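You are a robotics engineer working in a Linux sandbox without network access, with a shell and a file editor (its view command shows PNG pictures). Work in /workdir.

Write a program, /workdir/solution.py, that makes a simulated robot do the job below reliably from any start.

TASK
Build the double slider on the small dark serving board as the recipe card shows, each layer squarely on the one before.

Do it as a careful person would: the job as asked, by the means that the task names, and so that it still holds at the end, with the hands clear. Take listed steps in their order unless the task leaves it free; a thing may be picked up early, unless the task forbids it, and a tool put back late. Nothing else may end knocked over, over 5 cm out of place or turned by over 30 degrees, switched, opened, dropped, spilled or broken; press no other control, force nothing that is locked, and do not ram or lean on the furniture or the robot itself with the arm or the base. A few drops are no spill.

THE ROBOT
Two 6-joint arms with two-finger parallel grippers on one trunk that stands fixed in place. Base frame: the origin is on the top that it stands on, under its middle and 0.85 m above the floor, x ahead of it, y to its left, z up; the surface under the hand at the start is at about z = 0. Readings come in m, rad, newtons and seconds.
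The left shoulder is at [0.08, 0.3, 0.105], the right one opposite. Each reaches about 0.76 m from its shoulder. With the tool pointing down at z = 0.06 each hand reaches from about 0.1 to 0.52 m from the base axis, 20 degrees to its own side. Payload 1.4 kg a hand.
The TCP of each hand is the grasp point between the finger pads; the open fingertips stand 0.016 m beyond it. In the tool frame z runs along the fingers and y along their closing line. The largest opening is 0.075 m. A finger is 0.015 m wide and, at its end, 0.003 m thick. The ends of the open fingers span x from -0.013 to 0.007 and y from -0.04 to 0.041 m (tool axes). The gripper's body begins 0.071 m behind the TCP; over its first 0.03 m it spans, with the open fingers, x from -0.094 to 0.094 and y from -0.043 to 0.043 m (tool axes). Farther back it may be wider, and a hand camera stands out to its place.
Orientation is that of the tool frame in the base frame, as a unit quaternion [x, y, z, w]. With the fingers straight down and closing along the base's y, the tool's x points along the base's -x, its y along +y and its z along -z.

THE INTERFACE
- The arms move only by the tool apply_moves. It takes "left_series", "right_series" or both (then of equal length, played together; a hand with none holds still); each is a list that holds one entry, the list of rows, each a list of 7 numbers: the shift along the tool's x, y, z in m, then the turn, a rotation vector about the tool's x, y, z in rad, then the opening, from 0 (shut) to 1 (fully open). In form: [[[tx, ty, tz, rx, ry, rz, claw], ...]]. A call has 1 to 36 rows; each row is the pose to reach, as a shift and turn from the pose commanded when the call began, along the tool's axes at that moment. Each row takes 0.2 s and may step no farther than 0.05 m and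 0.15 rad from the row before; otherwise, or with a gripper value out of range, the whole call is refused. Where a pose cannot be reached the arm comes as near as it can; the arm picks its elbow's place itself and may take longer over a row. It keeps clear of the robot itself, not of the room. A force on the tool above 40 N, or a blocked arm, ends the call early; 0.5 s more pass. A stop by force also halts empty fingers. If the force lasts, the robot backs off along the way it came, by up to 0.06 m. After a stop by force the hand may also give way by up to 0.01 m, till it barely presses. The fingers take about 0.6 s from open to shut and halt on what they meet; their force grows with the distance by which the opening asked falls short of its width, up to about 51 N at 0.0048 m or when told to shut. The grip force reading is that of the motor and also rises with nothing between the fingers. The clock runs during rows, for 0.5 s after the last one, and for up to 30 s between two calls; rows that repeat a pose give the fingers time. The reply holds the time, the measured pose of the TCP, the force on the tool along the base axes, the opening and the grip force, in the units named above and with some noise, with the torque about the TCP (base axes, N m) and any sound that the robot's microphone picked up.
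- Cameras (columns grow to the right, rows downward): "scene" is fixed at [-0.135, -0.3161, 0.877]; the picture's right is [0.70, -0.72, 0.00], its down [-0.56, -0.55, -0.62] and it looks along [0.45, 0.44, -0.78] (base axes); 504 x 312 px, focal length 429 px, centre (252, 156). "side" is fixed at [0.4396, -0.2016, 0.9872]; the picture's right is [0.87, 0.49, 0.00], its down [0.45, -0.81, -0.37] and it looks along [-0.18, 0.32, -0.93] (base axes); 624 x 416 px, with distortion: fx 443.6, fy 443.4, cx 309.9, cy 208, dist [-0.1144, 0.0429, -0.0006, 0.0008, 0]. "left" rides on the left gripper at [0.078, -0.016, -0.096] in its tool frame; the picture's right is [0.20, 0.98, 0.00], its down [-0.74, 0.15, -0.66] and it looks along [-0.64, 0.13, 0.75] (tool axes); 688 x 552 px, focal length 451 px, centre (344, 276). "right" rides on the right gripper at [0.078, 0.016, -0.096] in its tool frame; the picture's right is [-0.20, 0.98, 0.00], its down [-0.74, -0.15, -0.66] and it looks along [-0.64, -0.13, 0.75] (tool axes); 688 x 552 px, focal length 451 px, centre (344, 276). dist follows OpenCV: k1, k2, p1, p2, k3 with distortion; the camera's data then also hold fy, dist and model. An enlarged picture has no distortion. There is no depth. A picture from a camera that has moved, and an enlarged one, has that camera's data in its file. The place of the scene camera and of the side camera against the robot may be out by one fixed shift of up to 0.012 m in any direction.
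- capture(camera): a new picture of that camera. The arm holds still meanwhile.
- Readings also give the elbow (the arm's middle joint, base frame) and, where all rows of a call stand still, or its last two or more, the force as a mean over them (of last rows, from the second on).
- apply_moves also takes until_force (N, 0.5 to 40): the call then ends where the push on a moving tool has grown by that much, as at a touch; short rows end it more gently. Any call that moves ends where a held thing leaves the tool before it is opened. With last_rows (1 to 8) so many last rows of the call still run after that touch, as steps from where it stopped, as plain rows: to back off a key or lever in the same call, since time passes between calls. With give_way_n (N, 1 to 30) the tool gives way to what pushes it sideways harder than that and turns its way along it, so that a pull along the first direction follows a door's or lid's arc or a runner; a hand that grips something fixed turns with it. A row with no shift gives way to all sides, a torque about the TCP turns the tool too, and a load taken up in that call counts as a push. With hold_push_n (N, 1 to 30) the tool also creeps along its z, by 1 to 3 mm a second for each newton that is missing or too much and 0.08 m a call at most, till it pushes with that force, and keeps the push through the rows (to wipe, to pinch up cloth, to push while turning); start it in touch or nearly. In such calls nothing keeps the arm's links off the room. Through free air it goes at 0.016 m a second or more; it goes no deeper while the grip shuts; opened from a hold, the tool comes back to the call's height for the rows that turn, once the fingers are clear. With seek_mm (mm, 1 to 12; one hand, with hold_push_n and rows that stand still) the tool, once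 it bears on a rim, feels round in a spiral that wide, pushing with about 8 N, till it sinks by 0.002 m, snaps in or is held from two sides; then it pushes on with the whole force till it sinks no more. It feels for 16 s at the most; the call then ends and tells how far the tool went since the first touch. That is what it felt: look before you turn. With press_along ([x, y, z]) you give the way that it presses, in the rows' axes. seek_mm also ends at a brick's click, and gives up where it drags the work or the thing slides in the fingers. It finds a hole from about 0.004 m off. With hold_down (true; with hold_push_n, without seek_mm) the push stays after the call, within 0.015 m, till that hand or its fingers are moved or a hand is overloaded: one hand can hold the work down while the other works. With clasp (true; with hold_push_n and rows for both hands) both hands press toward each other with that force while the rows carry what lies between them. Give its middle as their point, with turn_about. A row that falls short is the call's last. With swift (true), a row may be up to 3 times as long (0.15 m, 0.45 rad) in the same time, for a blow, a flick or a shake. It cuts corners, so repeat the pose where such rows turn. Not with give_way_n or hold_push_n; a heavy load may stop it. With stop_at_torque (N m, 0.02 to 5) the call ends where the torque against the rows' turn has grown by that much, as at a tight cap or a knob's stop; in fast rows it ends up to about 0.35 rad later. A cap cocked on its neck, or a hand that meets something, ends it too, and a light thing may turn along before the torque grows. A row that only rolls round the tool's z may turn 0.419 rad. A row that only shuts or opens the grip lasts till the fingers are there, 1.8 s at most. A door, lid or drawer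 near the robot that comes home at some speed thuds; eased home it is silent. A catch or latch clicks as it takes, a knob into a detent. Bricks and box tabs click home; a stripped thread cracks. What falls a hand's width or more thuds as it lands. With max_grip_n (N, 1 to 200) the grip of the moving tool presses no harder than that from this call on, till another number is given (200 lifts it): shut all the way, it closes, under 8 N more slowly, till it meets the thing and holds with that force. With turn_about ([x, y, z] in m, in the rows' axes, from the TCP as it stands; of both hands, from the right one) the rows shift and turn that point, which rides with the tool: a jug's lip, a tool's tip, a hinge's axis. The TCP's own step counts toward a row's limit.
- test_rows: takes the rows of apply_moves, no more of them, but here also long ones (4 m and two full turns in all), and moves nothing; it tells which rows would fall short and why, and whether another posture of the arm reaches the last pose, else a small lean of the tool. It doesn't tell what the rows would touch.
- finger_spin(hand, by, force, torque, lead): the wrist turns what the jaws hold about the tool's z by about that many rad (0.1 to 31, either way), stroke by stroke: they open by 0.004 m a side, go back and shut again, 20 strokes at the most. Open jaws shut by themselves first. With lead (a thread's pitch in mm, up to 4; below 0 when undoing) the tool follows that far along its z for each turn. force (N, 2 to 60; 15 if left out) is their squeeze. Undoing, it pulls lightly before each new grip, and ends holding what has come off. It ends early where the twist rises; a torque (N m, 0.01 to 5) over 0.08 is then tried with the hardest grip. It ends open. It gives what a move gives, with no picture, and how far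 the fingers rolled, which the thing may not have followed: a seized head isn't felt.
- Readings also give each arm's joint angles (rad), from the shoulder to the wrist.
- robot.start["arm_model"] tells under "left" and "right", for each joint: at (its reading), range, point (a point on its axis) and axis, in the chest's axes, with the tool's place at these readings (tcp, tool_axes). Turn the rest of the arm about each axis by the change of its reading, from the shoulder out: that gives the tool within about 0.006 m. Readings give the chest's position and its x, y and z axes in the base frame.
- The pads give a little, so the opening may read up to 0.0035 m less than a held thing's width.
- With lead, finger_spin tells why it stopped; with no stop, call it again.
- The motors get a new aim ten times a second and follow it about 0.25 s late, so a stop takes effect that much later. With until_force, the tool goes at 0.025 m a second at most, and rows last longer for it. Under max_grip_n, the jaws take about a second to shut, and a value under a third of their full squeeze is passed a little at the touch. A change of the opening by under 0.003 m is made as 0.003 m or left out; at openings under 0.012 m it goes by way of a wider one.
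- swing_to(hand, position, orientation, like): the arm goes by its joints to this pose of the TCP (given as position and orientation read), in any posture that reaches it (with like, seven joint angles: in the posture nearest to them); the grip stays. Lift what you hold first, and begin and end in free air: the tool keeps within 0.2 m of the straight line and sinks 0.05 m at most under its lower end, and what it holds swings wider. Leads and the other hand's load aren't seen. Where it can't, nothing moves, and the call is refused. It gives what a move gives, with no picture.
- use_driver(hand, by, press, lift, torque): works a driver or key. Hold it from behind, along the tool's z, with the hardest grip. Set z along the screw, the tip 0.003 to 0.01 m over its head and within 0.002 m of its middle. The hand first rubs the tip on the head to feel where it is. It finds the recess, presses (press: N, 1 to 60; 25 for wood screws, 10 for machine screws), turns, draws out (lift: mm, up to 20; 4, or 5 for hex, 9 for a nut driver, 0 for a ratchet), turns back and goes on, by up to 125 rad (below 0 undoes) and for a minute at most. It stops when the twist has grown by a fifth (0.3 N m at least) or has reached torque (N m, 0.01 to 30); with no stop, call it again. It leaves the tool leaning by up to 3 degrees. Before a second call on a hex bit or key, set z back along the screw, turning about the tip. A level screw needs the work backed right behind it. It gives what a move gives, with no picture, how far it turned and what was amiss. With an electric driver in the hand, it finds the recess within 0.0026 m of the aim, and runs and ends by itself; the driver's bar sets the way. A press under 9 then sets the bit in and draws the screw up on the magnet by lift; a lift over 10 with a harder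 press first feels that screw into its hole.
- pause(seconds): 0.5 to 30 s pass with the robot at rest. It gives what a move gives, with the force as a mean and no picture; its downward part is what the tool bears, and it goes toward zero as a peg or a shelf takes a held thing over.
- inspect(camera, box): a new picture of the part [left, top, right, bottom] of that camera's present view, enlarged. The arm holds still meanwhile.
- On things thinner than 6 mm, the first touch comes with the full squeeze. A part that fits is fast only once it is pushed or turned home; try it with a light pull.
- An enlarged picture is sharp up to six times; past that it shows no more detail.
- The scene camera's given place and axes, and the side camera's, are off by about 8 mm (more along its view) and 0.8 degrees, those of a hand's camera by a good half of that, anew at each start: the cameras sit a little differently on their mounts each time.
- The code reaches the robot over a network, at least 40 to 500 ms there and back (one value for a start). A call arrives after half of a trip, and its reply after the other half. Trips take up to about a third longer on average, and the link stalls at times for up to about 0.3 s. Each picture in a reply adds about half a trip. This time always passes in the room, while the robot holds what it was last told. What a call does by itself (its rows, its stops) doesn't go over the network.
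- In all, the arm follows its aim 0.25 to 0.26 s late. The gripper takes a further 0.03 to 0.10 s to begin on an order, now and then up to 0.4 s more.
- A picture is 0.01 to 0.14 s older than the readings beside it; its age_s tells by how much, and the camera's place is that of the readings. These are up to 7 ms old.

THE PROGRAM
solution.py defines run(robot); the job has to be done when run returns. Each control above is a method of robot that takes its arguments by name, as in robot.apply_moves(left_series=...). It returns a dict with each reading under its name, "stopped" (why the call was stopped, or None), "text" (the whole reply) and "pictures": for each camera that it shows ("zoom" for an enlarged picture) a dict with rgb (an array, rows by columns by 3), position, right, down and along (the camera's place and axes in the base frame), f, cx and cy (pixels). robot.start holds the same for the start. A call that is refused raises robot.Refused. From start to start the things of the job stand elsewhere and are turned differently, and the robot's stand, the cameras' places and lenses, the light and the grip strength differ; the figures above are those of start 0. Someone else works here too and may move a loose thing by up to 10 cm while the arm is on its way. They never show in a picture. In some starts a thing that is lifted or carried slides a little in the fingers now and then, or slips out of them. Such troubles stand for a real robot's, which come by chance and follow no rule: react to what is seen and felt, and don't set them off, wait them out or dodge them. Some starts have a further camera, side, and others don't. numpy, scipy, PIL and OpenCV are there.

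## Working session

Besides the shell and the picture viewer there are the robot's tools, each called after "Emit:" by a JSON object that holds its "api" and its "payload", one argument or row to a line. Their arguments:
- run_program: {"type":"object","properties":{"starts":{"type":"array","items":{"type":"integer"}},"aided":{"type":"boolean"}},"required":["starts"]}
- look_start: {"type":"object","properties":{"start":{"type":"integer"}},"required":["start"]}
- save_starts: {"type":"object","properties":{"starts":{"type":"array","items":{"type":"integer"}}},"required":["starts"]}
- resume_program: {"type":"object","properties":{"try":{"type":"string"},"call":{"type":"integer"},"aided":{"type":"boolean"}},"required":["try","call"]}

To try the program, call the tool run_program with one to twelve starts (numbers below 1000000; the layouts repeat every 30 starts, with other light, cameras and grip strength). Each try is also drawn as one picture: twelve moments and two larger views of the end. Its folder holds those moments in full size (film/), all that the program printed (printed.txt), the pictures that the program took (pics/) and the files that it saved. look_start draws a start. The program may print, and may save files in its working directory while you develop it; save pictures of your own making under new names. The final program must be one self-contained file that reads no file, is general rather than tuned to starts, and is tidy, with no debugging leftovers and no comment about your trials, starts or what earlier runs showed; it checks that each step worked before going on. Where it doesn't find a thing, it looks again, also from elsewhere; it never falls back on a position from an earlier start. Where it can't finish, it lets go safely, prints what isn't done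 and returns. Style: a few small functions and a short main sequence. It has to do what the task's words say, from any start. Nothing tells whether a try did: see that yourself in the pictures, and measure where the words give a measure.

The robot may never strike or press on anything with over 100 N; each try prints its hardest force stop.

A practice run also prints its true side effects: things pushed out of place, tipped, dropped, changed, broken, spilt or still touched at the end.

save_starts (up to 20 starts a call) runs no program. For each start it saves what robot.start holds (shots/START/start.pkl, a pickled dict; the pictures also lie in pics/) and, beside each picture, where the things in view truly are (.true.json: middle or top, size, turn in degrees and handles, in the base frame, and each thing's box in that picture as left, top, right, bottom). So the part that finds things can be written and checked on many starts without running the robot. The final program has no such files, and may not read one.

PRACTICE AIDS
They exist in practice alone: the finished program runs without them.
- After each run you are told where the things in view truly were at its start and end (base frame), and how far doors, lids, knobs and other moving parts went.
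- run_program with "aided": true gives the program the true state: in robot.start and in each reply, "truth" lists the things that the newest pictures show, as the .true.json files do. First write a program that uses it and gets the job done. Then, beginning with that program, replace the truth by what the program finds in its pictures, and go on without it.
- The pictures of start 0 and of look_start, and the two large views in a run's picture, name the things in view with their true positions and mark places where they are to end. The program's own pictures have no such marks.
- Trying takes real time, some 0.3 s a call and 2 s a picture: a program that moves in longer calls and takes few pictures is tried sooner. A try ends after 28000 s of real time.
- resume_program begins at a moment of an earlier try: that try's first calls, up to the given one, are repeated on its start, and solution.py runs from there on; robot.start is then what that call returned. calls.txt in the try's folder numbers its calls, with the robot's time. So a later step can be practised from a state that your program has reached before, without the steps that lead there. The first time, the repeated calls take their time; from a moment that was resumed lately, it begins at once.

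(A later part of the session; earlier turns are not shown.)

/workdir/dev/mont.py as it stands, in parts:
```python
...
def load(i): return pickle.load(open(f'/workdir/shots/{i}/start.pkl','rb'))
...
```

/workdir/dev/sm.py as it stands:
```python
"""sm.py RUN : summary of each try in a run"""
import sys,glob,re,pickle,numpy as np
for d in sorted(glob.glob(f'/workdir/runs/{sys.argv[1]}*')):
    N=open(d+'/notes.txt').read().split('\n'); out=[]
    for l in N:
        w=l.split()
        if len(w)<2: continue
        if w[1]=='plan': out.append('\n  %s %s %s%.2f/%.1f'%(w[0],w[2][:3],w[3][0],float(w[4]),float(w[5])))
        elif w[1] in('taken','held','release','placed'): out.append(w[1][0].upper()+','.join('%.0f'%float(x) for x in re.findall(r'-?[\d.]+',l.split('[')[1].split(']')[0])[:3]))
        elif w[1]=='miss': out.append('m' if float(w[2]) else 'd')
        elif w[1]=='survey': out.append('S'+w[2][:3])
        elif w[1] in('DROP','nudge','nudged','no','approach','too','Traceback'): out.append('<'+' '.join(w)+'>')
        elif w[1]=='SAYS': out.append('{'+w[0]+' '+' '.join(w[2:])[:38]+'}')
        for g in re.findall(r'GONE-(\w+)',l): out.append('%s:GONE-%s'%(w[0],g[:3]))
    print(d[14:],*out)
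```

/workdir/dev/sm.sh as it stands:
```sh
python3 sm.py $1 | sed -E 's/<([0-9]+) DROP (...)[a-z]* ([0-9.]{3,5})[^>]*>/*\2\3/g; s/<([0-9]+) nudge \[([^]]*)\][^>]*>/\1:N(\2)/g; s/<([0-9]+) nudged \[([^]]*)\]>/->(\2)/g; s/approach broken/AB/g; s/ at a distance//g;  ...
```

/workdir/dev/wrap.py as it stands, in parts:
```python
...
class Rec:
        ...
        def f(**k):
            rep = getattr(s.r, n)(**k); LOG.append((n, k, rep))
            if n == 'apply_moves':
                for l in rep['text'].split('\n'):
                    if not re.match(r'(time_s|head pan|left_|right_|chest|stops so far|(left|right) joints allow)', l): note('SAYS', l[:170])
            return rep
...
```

```bash
cd /workdir/dev; diff p2_arm_v5.py p2_arm.py; diff p4_job_v5.py p4_job.py; cat pl.py
```

```text
8a9
> ELBOW, LEAST_BEND = 2, .95
107c108
<         """The hand must be clear both where it truly is and where the motors take it to be."""
---
>         """The elbow must stay bent, and the hand clear both where it is and where the motors take it to be."""
113c114,115
<             and np.all(np.abs(joints - self.limits.mean(1)) < np.ptp(self.limits, axis=1) / 2 - .08)
---
>             and np.all(np.abs(joints - self.limits.mean(1)) < np.ptp(self.limits, axis=1) / 2 - .08) \
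>             and joints[ELBOW] > LEAST_BEND
116c118
<         """Joint angles along eased straight lines through the poses."""
---
>         """Joint angles along eased straight lines through the poses, without those that overstretch the arm."""
126c128,130
<                 path.append(np.clip(self.joints_for(pose, path[-1]), *(self.limits + [.03, -.03]).T))
---
>                 joints = self.joints_for(pose, path[-1])
>                 if joints[ELBOW] > LEAST_BEND - .25:
>                     path.append(np.clip(joints, *(self.limits + [.03, -.03]).T))
110c110,111
<             if best.fit > .68 and best.cover > (.25 if merit > 1.7 else .45):
---
>             enough = .25 if merit > 1.7 else .33 if thing is self.board and merit > .85 else .45
>             if best.fit > .68 and best.cover > enough:
172c173,176
<         self.travel(arm, rest)
---
>         for _ in range(3):
>             self.travel(arm, rest)
>             if np.linalg.norm(arm.pose.tip - rest.tip) < .03:
>                 return
183,184c187,195
<         """Looks at a spot from close to the nearest arm's base, where nothing can be in the way."""
<         arm = self.busy if self.held() else min(self.arms, key=lambda a: np.linalg.norm(a.pivots[0] - spot))
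---
>         """Looks at a spot with the nearest hand, or to either side of it with a hand that hides its own view."""
>         if self.held():
>             for aside in (.14, -.14):
>                 self.look_at(self.busy, spot + aside * turn(self.busy.bearing(spot))[:, 1])
>         else:
>             self.look_at(min(self.arms, key=lambda a: np.linalg.norm(a.pivots[0] - spot)), spot)
> 
>     def look_at(self, arm, spot):
>         """Takes the picture from close to the arm's base, where nothing can be in the way."""
186c197,198
<         lean = np.clip(np.arctan2(distance - .12, .21) - .45, 0, .55)
---
>         nearest = min(distance, np.clip(distance - .24, .19, .27))
>         lean = np.clip(np.arctan2(distance - nearest + .07, .21) - .45, 0, .55)
188c200
<         for radius, swing in product(np.arange(min(distance, .19), .28, .015), swings):
---
>         for radius, swing in product(np.arange(nearest, .28, .015), swings):
201,203c213,216
<         if not self.held():
<             self.use(None)
<             yield from self.hints(thing.name)
---
>         if self.held():
>             return
>         self.use(None)
>         yield from self.hints(thing.name)
208c221
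<         """Looks around until one of these things is found, and gives it."""
---
>         """Looks around until one of these things is found, and gives it. With a full hand it may give None."""
211a225,226
>             if spot is None and self.held():
>                 return None
293a309,315
> def first_in_reach(arm, poses, rise):
>     for pose in poses:
>         if arm.reaches(shifted(pose, height=pose.tip[2] + rise)):
>             return pose
>     raise OutOfReach
> 
> 
303c325
<         return all(t in support and not t.lost for t in needed) \
---
>         return not any(t.lost for t in needed) and any(t in support for t in needed if t is not scene.held()) \
366c388
<         return next((p for p in poses if arm.reaches(shifted(p, height=p.tip[2] + .012))), poses[-1])
---
>         return first_in_reach(arm, poses, .012)
369,370c391
<         scene.locate(scene.board)
<         if not scene.held():
---
>         if not (scene.locate(scene.board) and scene.held()):
398,399c419
<         poses = [Pose(tip, yaw, lean) for lean in np.arange(0, .76, .05)]
<         return next((p for p in poses if arm.reaches(shifted(p, -.01, tip[2] + .03))), poses[-1])
---
>         return first_in_reach(arm, [Pose(tip, yaw, lean) for lean in np.arange(0, .76, .05)], .03)
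403c423
<         start, end = arm.pose, beside(scene.stack_axis(), max(edge, HALF[scene.stack[-1].name][0] + .0025))
---
>         start, end = arm.pose, beside(scene.stack_axis(), max(edge - .002, HALF[scene.stack[-1].name][0] + .0025))
422a443,452
> def bring_to_axis(scene, food):
>     if food.name in LIMP and scene.over_stack(food.position):
>         nudge(scene, food)
>         return
>     scene.locate_tray(food)
>     lean = None if food.lost else pick(scene, food)
>     if lean is not None:
>         place(scene, food, lean)
> 
> 
440,446c470,471
<         if name in LIMP and scene.over_stack(food.position):
<             nudge(scene, food)
<             continue
<         scene.locate_tray(food)
<         lean = None if food.lost else pick(scene, food)
<         if lean is not None:
<             place(scene, food, lean)
---
>         with suppress(OutOfReach):
>             bring_to_axis(scene, food)
"""offline planner check over saved layouts (true places), mirrored and shifted, with random joint errors"""
import pickle,glob,json,sys,numpy as np
src=''.join(open(f).read() for f in ('p1_shapes.py','p2_arm.py','p3_see.py','p4_job.py'))
note=lambda *a:None
exec(src)
from multiprocessing import Pool
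def one(job):
    n,mirror,seed=job
    st=pickle.load(open(f'../shots/{n}/start.pkl','rb')); T={}
    for f in glob.glob(f'../shots/{n}/pics/*.true.json'):
        j=json.load(open(f)); j=j if isinstance(j,list) else j.get('things',j)
        for t in j: T[t['name'],tuple(np.round(t['centre'],2))]=t
    class R: start=st
    sc=Scene(R); rng=np.random.default_rng(seed+n*10); m=np.array([1,mirror,1]); sh=np.r_[rng.normal(0,.008,2)*(seed>0),0]
    for a in sc.arms:
        e=rng.normal(0,1,6)*JOINT_ERROR*(seed>0); sc.belief.mean[a.slot][:6]=e
        sc.belief.mean[a.slot][6:]=-a.chain(a.joints)[2][:3]@e+rng.normal(0,.004,3)*(seed>0)
    for t in T.values():
        p=np.array(t['centre'])*m+sh; yaw=np.radians(t.get('yaw',0) or 0)*mirror
        if 'board' in t['name']: sc.board.put(p*[1,1,0],yaw,[1e-3]*4)
        if 'tray' in t['name']: sc.trays['garnish' in t['name']].put(p*[1,1,0],yaw,[1e-3]*4)
    for t in T.values():
        p=np.array(t['centre'])*m+sh
        f=next((f for f in sc.foods if f.lost and f.name in t['name']),None)
        if f: p[2]=TRAY_RIBS if f.name in ON_RIBS else TRAY_FLOOR; f.put(p,sc.trays[1].yaw,[1e-3]*4)
    out=[]
    if sc.board.lost: return job,['no board']
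    for f in sc.foods:
        if f.lost: out.append(f.name[:3]+'?'); continue
        try:
            a,p=plan(sc,f); sw=wrap(p.yaw-a.bearing(p.tip)); room=finger_room(sc,f,p.tip[None],p.yaw)[0]
            if p.lean>.16 or abs(sw)>1.3 or room<0: out.append('%s %s%.2f/%.1f r%.0f'%(f.name[:3],a.side[0],p.lean,sw,room*1e3))
        except GiveUp: out.append('!!!'+f.name+str(f.position.round(3))+str(sc.board.position.round(3)))
        f.put(np.r_[sc.stack_axis(),sc.stack_top()],0,[1e-3]*4,sc.board); sc.stack.append(f)
    return job,out
if __name__=='__main__':
    jobs=[(n,m,s) for n in range(20) for m,s in eval(sys.argv[1])]
    with Pool() as P:
        for j,o in P.map(one,jobs):
            if o: print(j,*o,sep=' | ')
```

```bash
cd /workdir/dev; sh sm.sh 035; sh sm.sh 036; sh sm.sh 037
```

```text
035_start32 Shee 
  5 hee r0.00/0.0 m d T-3,0,-6 H-5,0,-6 m d R-5,0,-6 P-1,1,20 Slet 
  33 let r0.15/1.2 m d T0,-0,-0 H0,0,0 m d R0,-0,0 P4,-0,35 63:N( 2.8 -4.7) m d ->(-0.8 0.4) 
  76 tom r0.00/-0.4 m m d T-0,0,-2 H-1,-0,-2 m m d R2,-1,-4 P-0,-0,37 
  105 pat r0.15/0.0 m m d d T2,-0,-2 H-0,0,-2 m m d R-2,1,-0 P-0,-0,45 
  138 che r0.15/-1.6 m m d T0,0,0 H0,-0,0 m d R0,0,0 P1,3,58 
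  171 pat r0.10/0.0 m m m m d T-1,0,-4 H-3,-0,-4 m d R-4,-0,-2 P2,3,60 
  207 che r0.15/1.5 m m d T-1,-0,0 H-1,-0,0 m m d R-1,-0,0 P2,2,72 
  242 cro r0.05/0.0 m d T0,-0,-0 H0,-0,-0 m d R1,-0,1 P-0,3,75
035_start34 Shee Sboa 
  9 hee r0.00/0.2 m 19:GONE-pat d T-2,0,-4 H-4,-0,-4 m m d d R-4,-0,-3 P-0,0,20 Slet 
  47 let l0.15/-1.2 m m d T1,0,-0 H1,0,0 m d R1,0,0 P-1,1,35 
  79 tom l0.10/0.5 m d T1,-0,-2 H1,0,-2 m d R2,0,-2 P-1,1,38 
  106 pat r0.00/-0.0 m d T-1,-0,-4 H-2,-0,-4 m d R-3,0,-2 P0,-0,46 
  130 che l0.15/-0.8 m d T-0,-0,-0 H-0,-0,-0 m d R-0,-0,-0 P1,0,59 
  162 pat r0.00/-0.0 m m d T2,0,-2 H-0,-0,-2 m m d R-1,0,0 P1,-1,61 
  193 che l0.15/-0.9 m d T1,-0,-0 H1,-0,0 m d R1,-0,0 P2,0,74 
  226 cro r0.00/0.4 m d T-2,-0,-2 H-2,0,-2 m d R-2,0,-1 P2,2,76
035_start36 Shee Stra Stra 
  9 hee r0.00/0.6 m d T-2,0,-5 H-3,0,-5 m m m d R-4,1,-4 P-0,-1,20 Slet 
  43 let l0.15/-1.2 m m d T-0,-0,0 H-0,-0,-0 m d R-0,0,-0 P1,-1,35 
  74 tom l0.00/0.9 {75 left hand out of reach, approached as } {76 left hand out of reach, approached as } m d T-2,-0,-2 H-2,0,-2 m m m d R-1,0,-2 P1,-2,38 
  110 pat r0.00/-0.0 m d T1,-0,-2 H-2,0,-3 m m d R-2,1,-0 P3,-0,47 
  137 che l0.15/-0.8 m d T2,0,-0 H2,-0,0 m m d R2,-0,0 P-0,-3,60 
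  172 pat r0.00/-0.9 {174 right hand out of reach, approached as} m m d T-3,0,-3 H-5,0,-4 m m m m d R-4,0,-2 P2,-2,61 
  216 che l0.15/-0.6 m d d T-0,-0,-0 H-0,-0,-0 m m d R-0,-0,-0 P0,-2,74 
  250 cro r0.00/0.2 m d T-2,-0,-3 H-2,0,-2 m d R-2,0,-1 P3,3,76
035_start37 Shee Sboa 
  9 hee r0.00/0.2 m d T0,0,-4 H-1,-0,-4 24:GONE-boa <24 AB> Sboa m m d R-2,-0,-4 P1,-2,20 Slet 
  43 let l0.15/-1.1 m m d T1,0,-0 H1,0,0 m m d R1,0,0 P5,3,35 71:N(2.6 5.1) m m d ->(2.9 4.7) 85:N(2.9 4.7) m m d ->(2.6 5.3) 
  99 tom l0.00/0.6 m d T0,-0,-2 H-0,-0,-2 m d R0,-0,-2 P0,-2,38 
  124 pat r0.00/-0.0 m d T1,-0,-3 H-0,-0,-2 m d R-1,-0,-1 P1,-2,46 
  147 che l0.15/-0.7 m d {left} T-3,-0,-0 H-3,0,0 m d R-3,0,0 P0,-4,59 
  175 pat r0.00/-0.0 m d T1,0,-2 H-1,-0,-2 m m m d R-2,0,0 P1,-4,61 
  210 che l0.15/-0.8 m d T0,0,0 H0,-0,-0 m m d R0,-0,-0 P2,-3,74 
  238 cro r0.00/0.4 m m d T-3,-0,-3 H-2,-0,-3 m m d R-2,-0,-1 P4,0,76
035_start38 Shee Sboa 
  9 hee r0.00/0.1 m d T-2,-0,-5 H-3,-0,-5 m m m d R-3,-0,-5 P-1,-1,20 Slet 
  47 let l0.15/-1.1 m m d T-0,-0,0 H-0,0,0 m d R-0,-0,0 P-4,1,35 
  79 tom l0.10/0.7 m d T-1,-0,-3 H-1,0,-2 m d R3,1,-3 P-0,-0,38 
  104 pat r0.00/-0.0 m d T-0,-0,-1 H-1,-0,-1 m d R-2,-0,1 P-0,0,46 
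  129 che l0.15/-0.8 m m d T1,-0,0 H1,-0,-0 m d d R1,0,0 P2,-1,59 
  165 pat r0.00/-0.0 m m d T-0,0,-2 H-3,0,-2 m m d d R-3,0,1 P2,2,61 
  199 che l0.15/-0.6 m m d {left} T1,0,0 H1,0,0 m m d d R1,-0,0 P2,-1,74 
  239 cro r0.05/0.4 m m d d T-0,-0,-3 H-0,0,-2 m m d R-1,0,-0 P-0,2,76
035_start39 Shee Sboa 
  11 hee r0.05/0.0 m d T0,-0,-3 H-2,-0,-3 28:GONE-boa <28 AB> Sboa Sboa Sboa Sboa Sboa Sboa Sboa Sboa Sboa Sboa Sboa Sboa Sboa m m m m d d R-1,-0,-4 P4,-4,20 
  83 let l0.15/-1.0 m d T1,-0,-0 H1,-0,0 m d d R1,0,0 P8,-5,35 120:N( 4.4 -1.9) <127 AB 0.016> 127:N( 5.2 -2.2) <133 AB 0.016> 
  133 tom l0.15/0.8 m d T2,0,-0 H1,0,-1 m d R1,0,0 P4,-1,37 
  161 pat r0.25/0.1 m d T-0,-0,-4 H-4,0,-5 m m m m d d R-4,0,-3 P11,-1,46 
  202 pat l0.20/0.0 m m m d d 
  226 che l0.15/-0.7 m d T-1,0,-0 H-1,-0,0 m m d R-1,0,0 P6,-4,58 
  261 pat r0.25/0.2 m m d T-1,-0,-6 H-3,0,-6 m m m m d d R-5,1,-2 P4,1,62 
  308 che l0.15/-0.5 m d T0,0,0 H0,0,0 m d d R0,0,0 P6,-2,73 
  342 cro r0.35/0.1 m m d T0,-0,-4 H-1,-0,-5 m m d R-0,-1,-5 P7,-0,75
036_start37 Shee Sboa 
  9 hee r0.00/0.3 m d T0,0,-4 H-1,-0,-4 m d R-1,-0,-4 P-0,-0,20 Slet 
  39 let l0.15/-1.1 m m d T-1,-0,-0 H-1,0,0 m m d R-1,0,0 P-3,-1,35 
  72 tom l0.10/0.6 m m d T0,0,-2 H-0,0,-2 m d R1,0,-1 P0,1,38 
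  102 pat r0.00/-0.0 m d T1,0,-3 H0,-0,-2 m d R-1,-0,-1 P2,-0,46 
  129 che l0.15/-0.7 m d T-1,-0,-0 H-1,-0,-0 m d R-1,0,0 P2,-1,59 
  157 pat r0.00/-0.0 m d T-0,0,-3 H-2,-0,-3 m m d R-2,-0,-2 P1,-2,61 
  182 che l0.15/-0.8 m m d T-0,0,0 H-0,-0,0 m d R-0,-0,0 {214 left hand out of reach, approached as } P2,-3,74 
  216 cro r0.00/0.5 m d T-0,-0,-2 H-1,-0,-2 m d R-1,-0,-0 P3,-1,76
036_start39 Shee Sboa 
  11 hee r0.05/0.0 m d T0,0,-3 H-2,-0,-3 28:GONE-boa <28 AB 0.012> Sboa 38:GONE-boa <38 AB 0.012> m m m 56:GONE-boa <56 AB 0.012> m m m m {73 stopped in row 9 (right hand): the arm} d {76 right hand out of reach, approached as} d m m m d d Shee 
  103 hee r0.35/0.0 m m d d 
  122 hee r0.30/0.0 m m d T-0,0,-6 H-3,-0,-7 141:GONE-boa <141 AB> m 151:GONE-boa <151 AB 0.012> m m m m d d m m m m d R-6,0,-3 P2,-1,18 
  202 let l0.15/-1.0 m m m d T1,-0,-0 229:GONE-tra H1,-0,-0 231:GONE-boa <231 AB> Sboa Sboa Sgli Slet Sboa Sgli {254 right hand out of reach, approached as} Sboa {258 stopped in row 3 (right hand): the for} Sboa 
  264 let l0.15/-0.9 m m m m d {left} T2,-0,0 H2,-0,0 m m m {309 stopped in row 4 (left hand): the forc} m d d {322 stopped in row 4 (left hand): the forc} m m m m d d m m m 361:GONE-let <361 AB 0.012> 
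  361 let r0.15/0.0 {362 stopped in row 11 (left hand): the for} {363 right hand out of reach, approached as} {366 right hand out of reach, approached as} m {368 right hand out of reach, approached as} m {370 right hand out of reach, approached as} m {372 right hand out of reach, approached as} m {374 right hand out of reach, approached as} d {376 right hand out of reach, approached as} d 
  377 let r0.15/1.5 {378 right hand out of reach, approached as} {381 right hand out of reach, approached as} m {383 right hand out of reach, approached as} m {385 right hand out of reach, approached as} m {387 right hand out of reach, approached as} m {389 right hand out of reach, approached as} d {391 right hand out of reach, approached as} d 
  392 let r0.15/1.5 {393 right hand out of reach, approached as} {396 right hand out of reach, approached as} m {398 right hand out of reach, approached as} m {400 right hand out of reach, approached as} m {402 right hand out of reach, approached as} m {404 right hand out of reach, approached as} d {406 right hand out of reach, approached as} d 
  407 let r0.15/-0.1 {408 right hand out of reach, approached as} {411 right hand out of reach, approached as} m {413 right hand out of reach, approached as} m {415 right hand out of reach, approached as} m {417 right hand out of reach, approached as} m {419 right hand out of reach, approached as} d {421 right hand out of reach, approached as} d 
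  422 let r0.15/-0.2 {423 right hand out of reach, approached as} {426 right hand out of reach, approached as} m {428 right hand out of reach, approached as} m {430 right hand out of reach, approached as} m {432 right hand out of reach, approached as} m {434 right hand out of reach, approached as} d {436 right hand out of reach, approached as} d 
  437 let r0.15/-0.2 {438 right hand out of reach, approached as} {441 right hand out of reach, approached as} m {443 right hand out of reach, approached as} m {445 right hand out of reach, approached as} m {447 right hand out of reach, approached as} m {449 right hand out of reach, approached as} d {451 right hand out of reach, approached as} d 
  452 let r0.15/-0.2 {453 right hand out of reach, approached as} {456 right hand out of reach, approached as} m {458 right hand out of reach, approached as} m {460 right hand out of reach, approached as} m {462 right hand out of reach, approached as} m {464 right hand out of reach, approached as} d {466 right hand out of reach, approached as} d 
  467 let r0.15/-0.2 {468 right hand out of reach, approached as} {471 right hand out of reach, approached as} m {473 right hand out of reach, approached as} m {475 right hand out of reach, approached as} m {477 right hand out of reach, approached as} m {479 right hand out of reach, approached as} d {481 right hand out of reach, approached as} d 
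  482 let r0.15/-0.3 {483 right hand out of reach, approached as} {486 right hand out of reach, approached as} m {488 right hand out of reach, approached as} m {490 right hand out of reach, approached as} m {492 right hand out of reach, approached as} m {494 right hand out of reach, approached as} d {496 right hand out of reach, approached as} d 
  497 let r0.15/1.3 {498 right hand out of reach, approached as} {501 right hand out of reach, approached as} m {503 right hand out of reach, approached as} m {505 right hand out of reach, approached as} m {507 right hand out of reach, approached as} m {509 right hand out of reach, approached as} d {511 right hand out of reach, approached as} d
036_start40 Shee 
  5 hee r0.00/0.0 m d T-2,-0,-4 H-2,0,-4 m d R-3,0,-2 P2,2,20 Slet 
  34 let l0.15/-1.3 m m d T2,-0,-0 H2,0,0 m d R2,0,0 P-2,0,35 64:N(-3.3 -2.7) m m d ->(-1.2 0.2) 
  80 tom l0.00/0.4 m d T0,-0,-1 H-1,0,-1 m d R3,1,-3 P4,2,38 
  104 pat r0.00/-0.0 m m d T0,-0,-4 H-2,0,-4 m d R-2,1,-2 P3,4,46 
  133 che l0.15/-1.0 m d T2,0,-0 H2,-0,-0 m m d R2,0,0 P3,1,59 
  168 pat r0.00/0.6 m d T0,-0,-1 H-2,0,-2 m d R-1,0,-1 P2,4,61 
  192 che l0.15/-0.9 m d T-1,-0,-0 H-1,-0,0 m d R-1,-0,0 P3,1,74 
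  224 cro r0.00/0.3 m d T1,-0,-2 H-0,-0,-1 m m d R2,-0,0 P4,2,76
036_start41 Shee 
  5 hee r0.00/0.1 m d T1,-0,-4 H-1,-0,-4 m m d R-1,-0,-3 P-1,-1,20 Slet 
  34 let l0.15/-0.9 m m d T1,0,-0 H1,0,0 m m d R1,-0,0 P-3,-1,35 
  70 tom l0.10/0.8 m d T1,0,-0 H1,0,-0 m d R4,0,-1 P1,-4,38 
  96 pat r0.00/-0.0 m d T0,-0,-2 H-1,-0,-2 m d R-2,-0,-0 P-0,-2,46 
  118 che l0.15/-0.5 m d {left} T-2,0,0 H-2,0,0 m d d R-2,0,0 P0,-8,58 151:N( 0.7 -6.6) m m d d ->(-1.3 4.1) 
  174 pat r0.00/-0.0 m m d T-1,-0,-3 H-4,0,-3 m m d R-4,0,0 P-1,-2,60 
  207 che l0.15/-0.7 m d T0,0,0 H1,-0,0 m d R1,-0,0 P3,-4,73 
  238 cro r0.00/0.4 m d T-0,0,-2 H-1,0,-1 m d R-0,-0,-0 P1,1,75
036_start42 Shee 
  5 hee r0.00/0.0 m d T-2,-0,-6 H-3,-0,-5 m m m d R-4,0,-4 P1,-0,20 Slet 
  46 let l0.15/-1.4 m m d {left} T1,-0,0 H1,0,0 m d R1,0,0 P-2,-2,35 79:N(-3.7 -2.2) m m d ->(-0.5 -0.3) 
  95 tom l0.00/0.2 m d T-1,0,-3 H-1,-0,-3 m d R2,0,-6 P2,0,38 
  118 pat r0.00/0.1 m m d T-0,0,-2 H-3,0,-2 m d R-3,0,-1 P1,2,46 
  151 che l0.15/-1.2 m d T-2,-0,0 H-2,-0,-0 m m d R-2,-0,-0 P6,0,59 
  180 pat r0.05/0.2 m m d T-0,0,-2 H-1,0,-2 m m m d R-2,1,0 P1,-0,60 
  212 che l0.15/-1.2 m d T-1,-0,0 H-1,-0,-0 m m d R-1,0,-0 P4,-3,74 
  245 cro r0.10/0.1 m d T-0,-0,-2 H-1,-0,-1 m d R-2,-0,-1 P2,2,76
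036_start43 Shee Sboa 
  9 hee r0.00/0.0 m d T1,0,-4 H-1,0,-4 m d R-2,0,-4 P1,-0,20 Slet 
  40 let r0.15/1.2 m d T-1,0,0 H-1,-0,0 m d R-1,-0,0 P2,1,35 
  70 tom r0.00/-0.4 m m d T0,-0,-0 H-1,0,-0 m m d R2,-0,-1 P-1,-2,37 
  98 pat r0.00/0.0 m d d T-0,0,-2 H-3,-0,-2 m d R-4,0,0 P1,2,45 
  127 che r0.15/-1.6 m d T0,0,-0 H0,-0,0 m m d R0,0,0 P1,3,57 
  153 pat r0.15/0.0 m d T-2,-0,-4 H-3,0,-3 m d d R-6,0,0 P0,-1,60 
  180 che r0.15/1.5 m d T2,-0,0 H2,-0,0 m m d R2,0,0 P2,2,72 
  210 cro r0.05/-0.3 m d T-0,0,-2 H-1,-0,-1 m d R-0,-0,-0 P3,2,74
036_start45 Shee Sboa 
  9 hee r0.00/0.1 m d T2,0,-2 H1,-0,-2 m m d R0,-0,-2 P0,2,20 Slet 
  40 let l0.15/-1.4 m m d T0,0,0 H0,0,0 m d d R0,0,0 P-7,5,36 76:N(-6.5 3.7) <79 AB> 79:N(-6.6 3.7) <82 AB> 82:N(-6.7 3.7) <85 AB> 
  85 tom l0.25/0.2 m d T-0,0,-2 H-1,0,-2 m m m m d R0,0,-2 P-1,2,38 
  123 pat r0.00/0.6 m d T-0,-0,-4 H-3,0,-4 m d R-3,0,-3 P0,2,46 
  151 che l0.15/-1.1 m d T0,0,0 H0,0,0 m d R0,-0,0 P3,1,59 
  178 pat r0.00/-0.0 m d T-0,-0,-3 H-2,0,-3 m d R-3,0,-2 P0,1,61 
  201 che l0.20/-1.0 m d T-0,-0,-0 H-0,-0,0 m m d d R-0,-0,-0 P2,-2,74 
  242 cro r0.05/0.3 m d T-2,0,-2 H-2,-0,-1 m d d R-0,0,0 P3,4,76
037_start39 Shee Sboa 
  11 hee r0.20/0.0 m m d T-1,0,-6 H-4,-0,-6 m d R-5,0,-4 P0,-1,20 
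  38 let l0.15/-1.0 m d T2,-0,0 H2,-0,0 m m d R2,-0,0 P5,3,35 73:N(4.5 4. ) m m d ->( 2.5 -1.2) 
  88 tom l0.10/0.8 m d T-0,0,-3 H-2,-0,-4 m d d 116:GONE-cro m d R3,1,-6 P-0,-1,38 
  127 pat r0.25/0.0 m d T-0,-0,-4 H-4,-0,-4 m m d d R-4,-1,-2 P2,4,46 
  160 che l0.15/-0.7 m d T-0,0,0 H-0,0,-0 m d R-0,0,0 P3,-2,59 
  190 pat r0.25/0.2 m d T-1,0,-3 H-2,0,-4 m d R-2,0,-2 P1,-0,61 
  215 che l0.15/-0.5 m d T-0,-0,-0 H-0,0,0 m d R-0,-0,0 P2,-1,74 
  245 cro r0.30/0.2 m m d T-0,-0,-3 H-2,-0,-4 m m m d R-5,-1,-4 P4,3,76
037_start45 Shee 
  5 hee r0.00/0.2 m m d T0,0,-4 H-1,0,-4 m m d R-2,0,-3 P-2,-0,20 Slet 
  38 let l0.25/-1.4 m m d T1,0,0 H1,0,0 m m m d R1,0,0 P-12,-4,36 78:N(-10. -3.1) m m d ->(-9.5 -5.8) 94:N(-9.5 -5.8) m d d 106:N(-13.1 -5.8) m m d ->(-9.8 -8.3) 125:N(-9.8 -8.3) m d ->(-11.8 -8.8) 140:N(-11.8 -8.8) m d d ->(-14.2 -9.1) 161:N(-14.2 -9.1) m m d ->(-15.2 -9.6) 179:N(-15.2 -9.6) m d ->(-16.3 -9.1) 196:N(-16.3 -9.1) m d ->(-17. -8.4) 209:N(-17. -8.4) m m d d ->(-16.8 -7.6) 230:N(-16.8 -7.6) m m 245:GONE-boa <245 AB 0> Sboa 248:N(-19.5 -8. ) m d ->(-4.9 -2. )
037_start68 Shee Sboa 
  9 hee r0.00/0.1 m m d T-3,-0,-4 H-4,-0,-4 m m d R-5,-0,-2 P1,-1,20 Slet 
  46 let l0.15/-1.1 m m d T0,-0,-0 H0,-0,0 m d R0,-0,0 P-1,-2,36 
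  81 tom l0.20/0.7 m d T-0,-0,-4 H-1,0,-4 m d R-0,-0,-3 P2,-2,38 
  108 pat r0.00/-0.0 m d T2,0,-2 H1,-0,-2 m d d R-1,-0,1 P2,-1,47 
  137 che l0.15/-0.6 m m d {left} T-0,-0,-0 H-0,-0,-0 m d d R-0,0,-0 P3,1,59 
  174 pat r0.00/-0.0 m d T-3,0,-2 H-5,-0,-2 m m d R-7,-0,-0 P0,-1,61 
  204 che l0.15/-0.8 m m d T-0,-0,0 H-0,-0,0 m m m d d R-0,-0,-0 P1,-0,74 
  252 cro r0.00/0.4 m d T-1,-0,-2 H-2,0,-1 m d d R-0,-0,0 P2,1,76
037_start69 Shee 
  5 hee r0.20/0.0 m m d T0,-0,-4 H-2,-0,-4 m d R-3,0,-3 P-2,-1,20 Slet 
  38 let l0.15/-1.0 m d T0,-0,0 H0,0,-0 m m m d R0,0,-0 P-2,-4,35 
  74 tom l0.10/0.8 m d T0,0,-2 H-0,0,-2 m d R2,0,-3 P-1,0,38 
  96 pat r0.25/0.2 m d T-4,-0,-5 H-6,0,-6 m d R-6,0,-4 P0,2,46 
  121 che l0.15/-0.5 m d T0,-0,-0 H0,-0,0 m d R0,-0,0 P3,-1,59 
  153 pat r0.25/0.2 m d T-0,-0,-3 H-1,0,-3 m d R-2,0,-2 P-0,3,61 
  181 che l0.15/-0.7 m m d T-1,-0,-0 H-1,-0,0 m d R-1,-0,0 P3,-1,74 
  215 cro r0.30/0.2 m m d T0,0,-4 H-0,-0,-4 m m d R-1,-0,-4 P-0,3,76
037_start75 Shee 
  5 hee r0.00/0.2 m m d T0,0,-3 H-1,-0,-3 m m m m d R-2,-0,-2 P0,-1,20 Slet 
  51 let l0.25/-1.4 m m d T0,-0,-0 71:GONE-let H0,-0,-0 Slet 
  76 let l0.25/-1.4 m m d T-1,0,0 94:GONE-let H-1,0,0 Slet 
  99 let l0.25/-1.4 m d T1,0,-0 117:GONE-tom H1,-0,-0 119:GONE-let <119 AB> Slet 
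  124 let l0.25/-0.3 m m m d T-2,-0,0 148:GONE-let H-2,-0,0 Slet 
  153 let l0.25/0.3 160:GONE-let <160 AB 0.008016> 
  160 let l0.25/0.3 m d T-2,-0,0 175:GONE-let H-2,-0,0 Slet Sgli Slet Sgli Slet Sgli Slet Sgli Slet 
  201 let l0.25/0.7 m m m d T0,-0,-0 H0,0,0 m m m m d d R0,0,0 P-2,0,36 
  249 tom l0.40/0.3 m m m d T-1,0,-6 H-0,0,-6 m m d R-1,0,-7 P1,-0,38 
  289 pat r0.00/0.5 m d T-2,-0,-3 H-4,0,-3 m m d R-3,-0,-1 P-1,-0,46 
  318 che l0.30/-1.0 m m d T0,0,0 H0,-0,-0 338:GONE-che <338 AB> Sche 
  343 che l0.30/-1.0 m m d T-0,-0,-0 H-0,0,-0 m m d d R-0,-0,-0 P4,2,58 
  386 pat r0.05/-0.0 m m d T1,-0,-3 H-2,0,-3 m d R-2,-0,-1 P-1,-0,60 
  414 che l0.35/-1.0 m m m d T0,-0,-0 H0,-0,0 442:GONE-che <442 AB> Sche 
  447 che l0.35/-1.0 m m m d T-2,0,0 468:GONE-che H-2,0,0 Sche 
  473 che l0.35/-1.0 m d T-3,0,0 H-3,-0,0 m m m 507:GONE-che <507 AB 0> Sche 
  512 che l0.35/-1.0 m m d T-0,0,0 H-0,-0,0 m 544:GONE-che <544 AB 0> Sche 
  549 che l0.35/-0.9 m m d T1,-0,-0 569:GONE-che H1,-0,-0 Sche 
  574 che l0.35/-0.9 m m d T-1,-0,-0 H-1,-0,0 593:GONE-che <593 AB> Sche 
  598 che l0.35/-0.9 m m d T0,0,-0 616:GONE-che H0,0,-0 Sche 
  621 che l0.35/-1.0 m m d T1,0,-0 H1,-0,-0 m d R1,-0,0 652:GONE-che P0,-0,74 Sche Sgli Sche Sche Sche Sgli Sche Sche Sgli Sche Sche Sche Sche Sche Sche Sche Sgli Sche 
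  701 che l0.30/0.2 705:GONE-che <705 AB> Sche Sgli Sche Sche Sche Sgli Sche Sche Sgli Sche Sche Sche Sche Sche Sche Sche 
  746 che l0.30/0.2 750:GONE-che <750 AB> Sche Sgli Sche Sche Sche Sgli Sche Sche Sgli Sche Sche Sche Sche Sche Sche Sche 
  791 che l0.30/0.2 795:GONE-che <795 AB> Sche Sgli Sche Sche Sche Sgli Sche Sgli Sche Sgli Sche Sche Sche Sche Sche Sche Sche 
  838 che l0.30/0.2 842:GONE-che <842 AB>
037_start78 Shee Sboa 
  9 hee r0.00/0.2 m d d T0,0,-3 H-2,-0,-3 m d R-2,-0,-2 P-0,1,20 Slet 
  44 let l0.20/-1.3 m m d T1,-0,-0 H1,-0,0 m d R1,-0,-0 P-4,-5,35 73:N(-2.9 -6.6) m m d ->(-6.1 -0.5) 90:N(-6.1 -0.5) m m d ->(-0.5 6.9) 
  105 tom l0.35/0.4 m m m d T-1,0,-3 H-1,-0,-3 m m m m d R0,-0,-4 P1,-1,38 
  150 pat r0.00/0.0 m d T2,-0,-2 H1,-0,-2 m d R0,-0,-1 P-1,0,46 
  174 che l0.25/-1.0 m d T-0,0,0 H-0,-0,0 200:GONE-che <200 AB 0.012> Sche 
  205 che l0.25/-1.0 m d T-0,-0,0 H-0,-0,-0 m m m m d d R-0,-0,0 P2,-5,59 
  247 pat r0.00/-0.0 m d T-1,0,-2 H-4,-0,-2 m m m m d R-4,-0,0 P-0,-0,61 
  279 che l0.30/-0.9 m d T1,0,-0 H1,-0,-0 301:GONE-che <301 AB> Sche 
  306 che l0.30/-0.9 m d T-0,-0,0 325:GONE-che H-0,-0,0 Sche 
  330 che l0.25/-0.8 m d T0,-0,0 H0,0,0 m m m d d R0,-0,0 P2,0,73 
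  371 cro r0.00/0.5 m m d T-0,0,-2 H-1,0,-2 m d R0,0,-0 P5,3,76
```

```bash
cd /workdir/dev; cat so.py; cat sm.py | head -40; ls ../runs | tail -40; grep -n "release\|placed\|plan" ../runs/037_start45/notes.txt | head
```

```text
"""so.py RUN.. : true offsets of the released slices from the heel, in the hand's axes (mm)"""
import sys,glob,pickle,re,numpy as np
from scipy.spatial.transform import Rotation as R
np.set_printoptions(precision=1,suppress=True,linewidth=200)
names=['heel','lettuce','tomato','patty','cheddar','patty','cheddar','crown']
want=sys.argv[1].split(',')
for run in sys.argv[2:]:
  for d in sorted(glob.glob(f'/workdir/runs/{run}*')):
    st,L,F=pickle.load(open(d+'/log.pkl','rb'))
    if 'truth' not in L[0][2]: continue
    N=[l.split() for l in open(d+'/notes.txt')]; lean=None
    for i,w in enumerate(N):
        if len(w)>4 and w[1]=='plan': lean=float(w[4])
        if len(w)>1 and w[1]=='taken': tk=re.findall(r'-?[\d.]+',' '.join(w).split('[')[1])[:1]; t0=L[int(w[0])-1][2]['time_s']
        if len(w)>1 and w[1]=='release' and names[int(w[-1])] in want:
            nm=names[int(w[-1])]; n=int(w[0]); pl=next(x for x in N[i:] if len(x)>1 and x[1]=='placed'); m=int(pl[0])
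            fr=[f for f in F if f[0]<=n][-1]; tcp,ax=fr[2]; yaw=np.arctan2(-ax[0,1],ax[1,1]); u=np.array([np.cos(yaw),np.sin(yaw)]); v=np.array([-u[1],u[0]])
            def off(k):
                T=L[k-1][2]['truth']; h=[t for t in T if 'heel' in t['name']] or [t for t in T if 'board' in t['name']]
                b=np.array(h[0]['centre']); c=[t for t in T if nm in t['name'] and np.linalg.norm((t['centre']-b)[:2])<.05]
                if not c: return np.array([99,99.]),None
                c=max(c,key=lambda t:t['centre'][2]); e=(c['centre']-b)[:2]*1e3; return np.array([e@u,e@v]),c
            a,c=off(m); b,_=off(fr[0])
            fp=[f for f in F if f[0]==m][0][3]; he=[x for x in fp if x[0]=='heel'][0][1]; me=min([x for x in fp if x[0]==nm],key=lambda x:np.linalg.norm((x[1]-he)[:2])-x[1][2]*.5,default=(0,he*9))[1]; e=(me-he)[:2]*1e3
            print(d[14:],nm[:3],fr[1][0],'lean %.2f>%.2f'%(lean,np.arcsin(ax[:2,2]@u)),'t %.0f'%(L[n][2]['time_s']-t0),'grip x',tk[0],'before',b,'after',a,'seen',np.array([e@u,e@v]),{k:v for k,v in (c or {}).items() if 'open' in k})
"""sm.py RUN : summary of each try in a run"""
import sys,glob,re,pickle,numpy as np
for d in sorted(glob.glob(f'/workdir/runs/{sys.argv[1]}*')):
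    N=open(d+'/notes.txt').read().split('\n'); out=[]
    for l in N:
        w=l.split()
        if len(w)<2: continue
        if w[1]=='plan': out.append('\n  %s %s %s%.2f/%.1f'%(w[0],w[2][:3],w[3][0],float(w[4]),float(w[5])))
        elif w[1] in('taken','held','release','placed'): out.append(w[1][0].upper()+','.join('%.0f'%float(x) for x in re.findall(r'-?[\d.]+',l.split('[')[1].split(']')[0])[:3]))
        elif w[1]=='miss': out.append('m' if float(w[2]) else 'd')
        elif w[1]=='survey': out.append('S'+w[2][:3])
        elif w[1] in('DROP','nudge','nudged','no','approach','too','Traceback'): out.append('<'+' '.join(w)+'>')
        elif w[1]=='SAYS': out.append('{'+w[0]+' '+' '.join(w[2:])[:38]+'}')
        for g in re.findall(r'GONE-(\w+)',l): out.append('%s:GONE-%s'%(w[0],g[:3]))
    print(d[14:],*out)
030_start30
030_start31
030_start33
030_start44
030_start46
030_start47
031_start44
032_start31
032_start33
032_start44
032_start48
032_start49
033_start1
033_start14
033_start3
033_start7
034_start10
034_start13
034_start4
034_start8
035_start32
035_start34
035_start36
035_start37
035_start38
035_start39
036_start37
036_start39
036_start40
036_start41
036_start42
036_start43
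036_start45
037_start39
037_start45
037_start68
037_start69
037_start75
037_start78
rp
13:5 plan heel right 0 0.2094 0.02198
44:29 release [-1.9  0.2 -2.6  6.8] 0.0503 0
47:32 placed [ -1.6  -0.3  20.1 625.4]
57:38 plan lettuce left 0.25 -1.403 0.1925
90:75 release [ 0.6  0.   0.  22.4] 0.019 1
93:78 placed [ -11.7   -3.6   35.6 -798.1]
```

```bash
cd /workdir/dev; cat > lz.py <<'E'
"""lz.py RUN.. : seen offsets of released slices in the hand's axes against pick lean, place lean, elbow"""
import sys,glob,pickle,re,numpy as np
np.set_printoptions(precision=1,suppress=True,linewidth=200)
names=['heel','lettuce','tomato','patty','cheddar','patty','cheddar','crown']
rows=[]
for run in sys.argv[1:]:
  for d in sorted(glob.glob(f'/workdir/runs/{run}*')):
    st,L,F=pickle.load(open(d+'/log.pkl','rb'))
    N=[l.split() for l in open(d+'/notes.txt')]; lean=None
    for i,w in enumerate(N):
        if len(w)>4 and w[1]=='plan': lean=float(w[4])
        if len(w)>1 and w[1]=='release' and names[int(w[-1])] in ('lettuce','cheddar'):
            nm=names[int(w[-1])]; n=int(w[0]); pl=next(x for x in N[i:] if len(x)>1 and x[1]=='placed'); m=int(pl[0])
            fr=[f for f in F if f[0]<=n][-1]; tcp,ax=fr[2]; yaw=np.arctan2(-ax[0,1],ax[1,1]); u=np.array([np.cos(yaw),np.sin(yaw)]); v=np.array([-u[1],u[0]])
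            fp=[f for f in F if f[0]==m][0][3]
            try: he=[x for x in fp if x[0]=='heel'][0][1]
            except IndexError: continue
            me=min([x for x in fp if x[0]==nm],key=lambda x:np.linalg.norm((x[1]-he)[:2])-x[1][2]*.5,default=(0,he*9))[1]; e=(me-he)[:2]*1e3
            j=[r[2] for r in L[:n] if fr[1]+'_joint angles' in r[2]][-1][fr[1]+'_joint angles']
            rows.append((nm[:3],round(lean,2),round(float(np.arcsin(ax[:2,2]@u)),2),j[3],round(e@u,1),round(e@v,1),d[14:],fr[1][0]))
for r in sorted(rows): print(*r)
E
python3 lz.py 030 032 034 035 036 037
```

```text
che 0.15 0.14 0.747 2.1 1.1 035_start39 l
che 0.15 0.14 0.941 1.3 0.4 032_start33 l
che 0.15 0.14 1.114 1.4 1.0 037_start39 l
che 0.15 0.15 0.831 0.4 2.0 030_start33 l
che 0.15 0.15 0.836 1.7 2.8 032_start33 l
che 0.15 0.15 0.887 2.1 0.9 030_start46 l
che 0.15 0.15 0.901 1.9 0.2 030_start33 l
che 0.15 0.15 0.934 3.6 -3.3 034_start8 l
che 0.15 0.15 0.963 0.7 0.9 035_start34 l
che 0.15 0.15 0.965 3.5 0.2 034_start4 l
che 0.15 0.15 0.981 2.5 1.8 030_start47 l
che 0.15 0.15 1.007 2.0 1.3 035_start38 l
che 0.15 0.15 1.026 0.3 0.5 034_start8 l
che 0.15 0.15 1.028 0.2 0.3 035_start34 l
che 0.15 0.15 1.033 3.6 0.4 034_start4 l
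che 0.15 0.15 1.049 0.2 1.4 030_start47 l
che 0.15 0.15 1.07 3.0 1.0 036_start37 l
che 0.15 0.15 1.117 3.3 2.4 037_start69 l
che 0.15 0.15 1.133 0.9 1.4 036_start37 l
che 0.15 0.15 1.189 3.0 0.5 037_start39 l
che 0.15 0.15 1.203 3.1 2.2 037_start69 l
che 0.15 0.15 1.319 1.2 0.5 036_start40 l
che 0.15 0.15 1.326 0.9 1.3 034_start10 l
che 0.15 0.15 1.379 1.4 0.5 035_start37 l
che 0.15 0.15 1.388 2.1 -0.1 034_start10 l
che 0.15 0.15 1.421 2.8 -1.0 035_start37 l
che 0.15 0.15 1.429 3.1 0.1 030_start31 l
che 0.15 0.15 1.436 1.5 1.1 032_start31 l
che 0.15 0.15 1.48 1.0 0.9 030_start31 l
che 0.15 0.15 1.485 4.7 0.0 036_start42 l
che 0.15 0.15 1.491 3.2 -0.4 032_start31 l
che 0.15 0.15 1.539 3.3 3.6 036_start42 l
che 0.15 0.15 1.623 0.6 0.2 035_start36 l
che 0.15 0.15 1.681 1.9 -0.8 035_start36 l
che 0.15 0.15 1.709 -0.9 0.5 030_start30 l
che 0.15 0.15 1.752 1.8 -0.9 030_start30 l
che 0.15 0.15 1.759 -2.0 1.4 032_start49 l
che 0.15 0.15 1.85 6.6 -2.7 032_start44 r
che 0.15 0.15 1.899 4.2 -0.8 032_start44 r
che 0.15 0.15 1.913 3.0 -1.7 035_start32 r
che 0.15 0.15 1.951 1.9 -0.6 036_start43 r
che 0.15 0.15 1.958 6.0 -2.4 034_start13 r
che 0.15 0.15 1.963 3.2 -0.6 035_start32 r
che 0.15 0.15 1.993 2.6 0.5 036_start43 r
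che 0.15 0.15 2.004 2.5 0.4 034_start13 r
che 0.15 0.16 0.923 2.1 1.2 035_start38 l
che 0.15 0.16 1.396 1.6 0.4 036_start40 l
che 0.15 0.16 1.703 2.6 0.3 032_start49 l
che 0.15 0.17 0.742 5.8 -3.1 036_start41 l
che 0.15 0.19 0.824 0.8 2.1 035_start39 l
che 0.15 0.2 0.829 4.0 0.8 036_start41 l
che 0.15 0.2 0.934 1.2 3.9 030_start46 l
che 0.15 0.2 1.082 0.1 2.2 037_start68 l
che 0.15 0.24 0.625 2.3 1.5 036_start45 l
che 0.15 0.25 0.817 -0.2 -1.1 032_start48 l
che 0.15 0.26 1.108 -0.3 0.3 037_start68 l
che 0.15 0.3 0.892 2.0 -0.0 032_start48 l
che 0.2 0.31 0.705 3.4 -0.8 036_start45 l
che 0.25 0.35 1.023 1.5 1.8 037_start78 l
che 0.25 0.35 1.093 5.7 -0.4 037_start78 l
che 0.3 0.39 1.073 0.4 4.3 037_start75 l
che 0.35 0.45 1.124 1.6 5.5 037_start75 l
let 0.15 0.14 0.918 4.7 1.0 035_start39 l
let 0.15 0.14 1.038 2.2 -3.6 032_start33 l
let 0.15 0.14 1.449 -0.0 3.1 034_start10 l
let 0.15 0.15 0.901 -1.3 -2.2 036_start41 l
let 0.15 0.15 1.019 3.3 -2.7 030_start46 l
let 0.15 0.15 1.03 3.6 -6.4 030_start33 l
let 0.15 0.15 1.08 -0.4 -2.4 037_start68 l
let 0.15 0.15 1.086 -2.8 -1.5 035_start38 l
let 0.15 0.15 1.121 2.0 1.1 034_start8 l
let 0.15 0.15 1.131 -0.8 -2.1 034_start4 l
let 0.15 0.15 1.133 -1.0 -0.9 035_start34 l
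let 0.15 0.15 1.154 1.7 -0.0 030_start47 l
let 0.15 0.15 1.225 -0.2 -3.1 036_start37 l
let 0.15 0.15 1.278 1.0 5.9 037_start39 l
let 0.15 0.15 1.279 1.6 -3.3 037_start69 l
let 0.15 0.15 1.466 0.3 -4.3 036_start40 l
let 0.15 0.15 1.525 -4.0 4.1 035_start37 l
let 0.15 0.15 1.564 0.6 -4.3 032_start31 l
let 0.15 0.15 1.632 -0.9 -4.2 036_start42 l
let 0.15 0.15 1.756 -0.2 0.8 035_start36 l
let 0.15 0.15 1.827 -3.0 -2.2 030_start30 l
let 0.15 0.15 1.96 3.3 -2.6 032_start44 r
let 0.15 0.15 2.039 2.1 -5.1 035_start32 r
let 0.15 0.15 2.058 1.6 -1.7 036_start43 r
let 0.15 0.15 2.073 2.6 -0.2 034_start13 r
let 0.15 0.16 1.562 -0.5 6.2 030_start31 l
let 0.15 0.16 1.819 5.8 -2.0 032_start49 l
let 0.15 0.16 1.967 -0.3 -6.9 030_start44 r
let 0.15 0.19 0.801 -2.2 10.8 032_start48 l
let 0.15 0.2 0.606 -7.1 -2.4 036_start45 l
let 0.2 0.3 1.079 3.3 -6.4 037_start78 l
let 0.25 0.35 1.047 -2.9 -0.7 037_start75 l
let 0.25 0.35 1.066 -4.3 -9.5 037_start45 l
```

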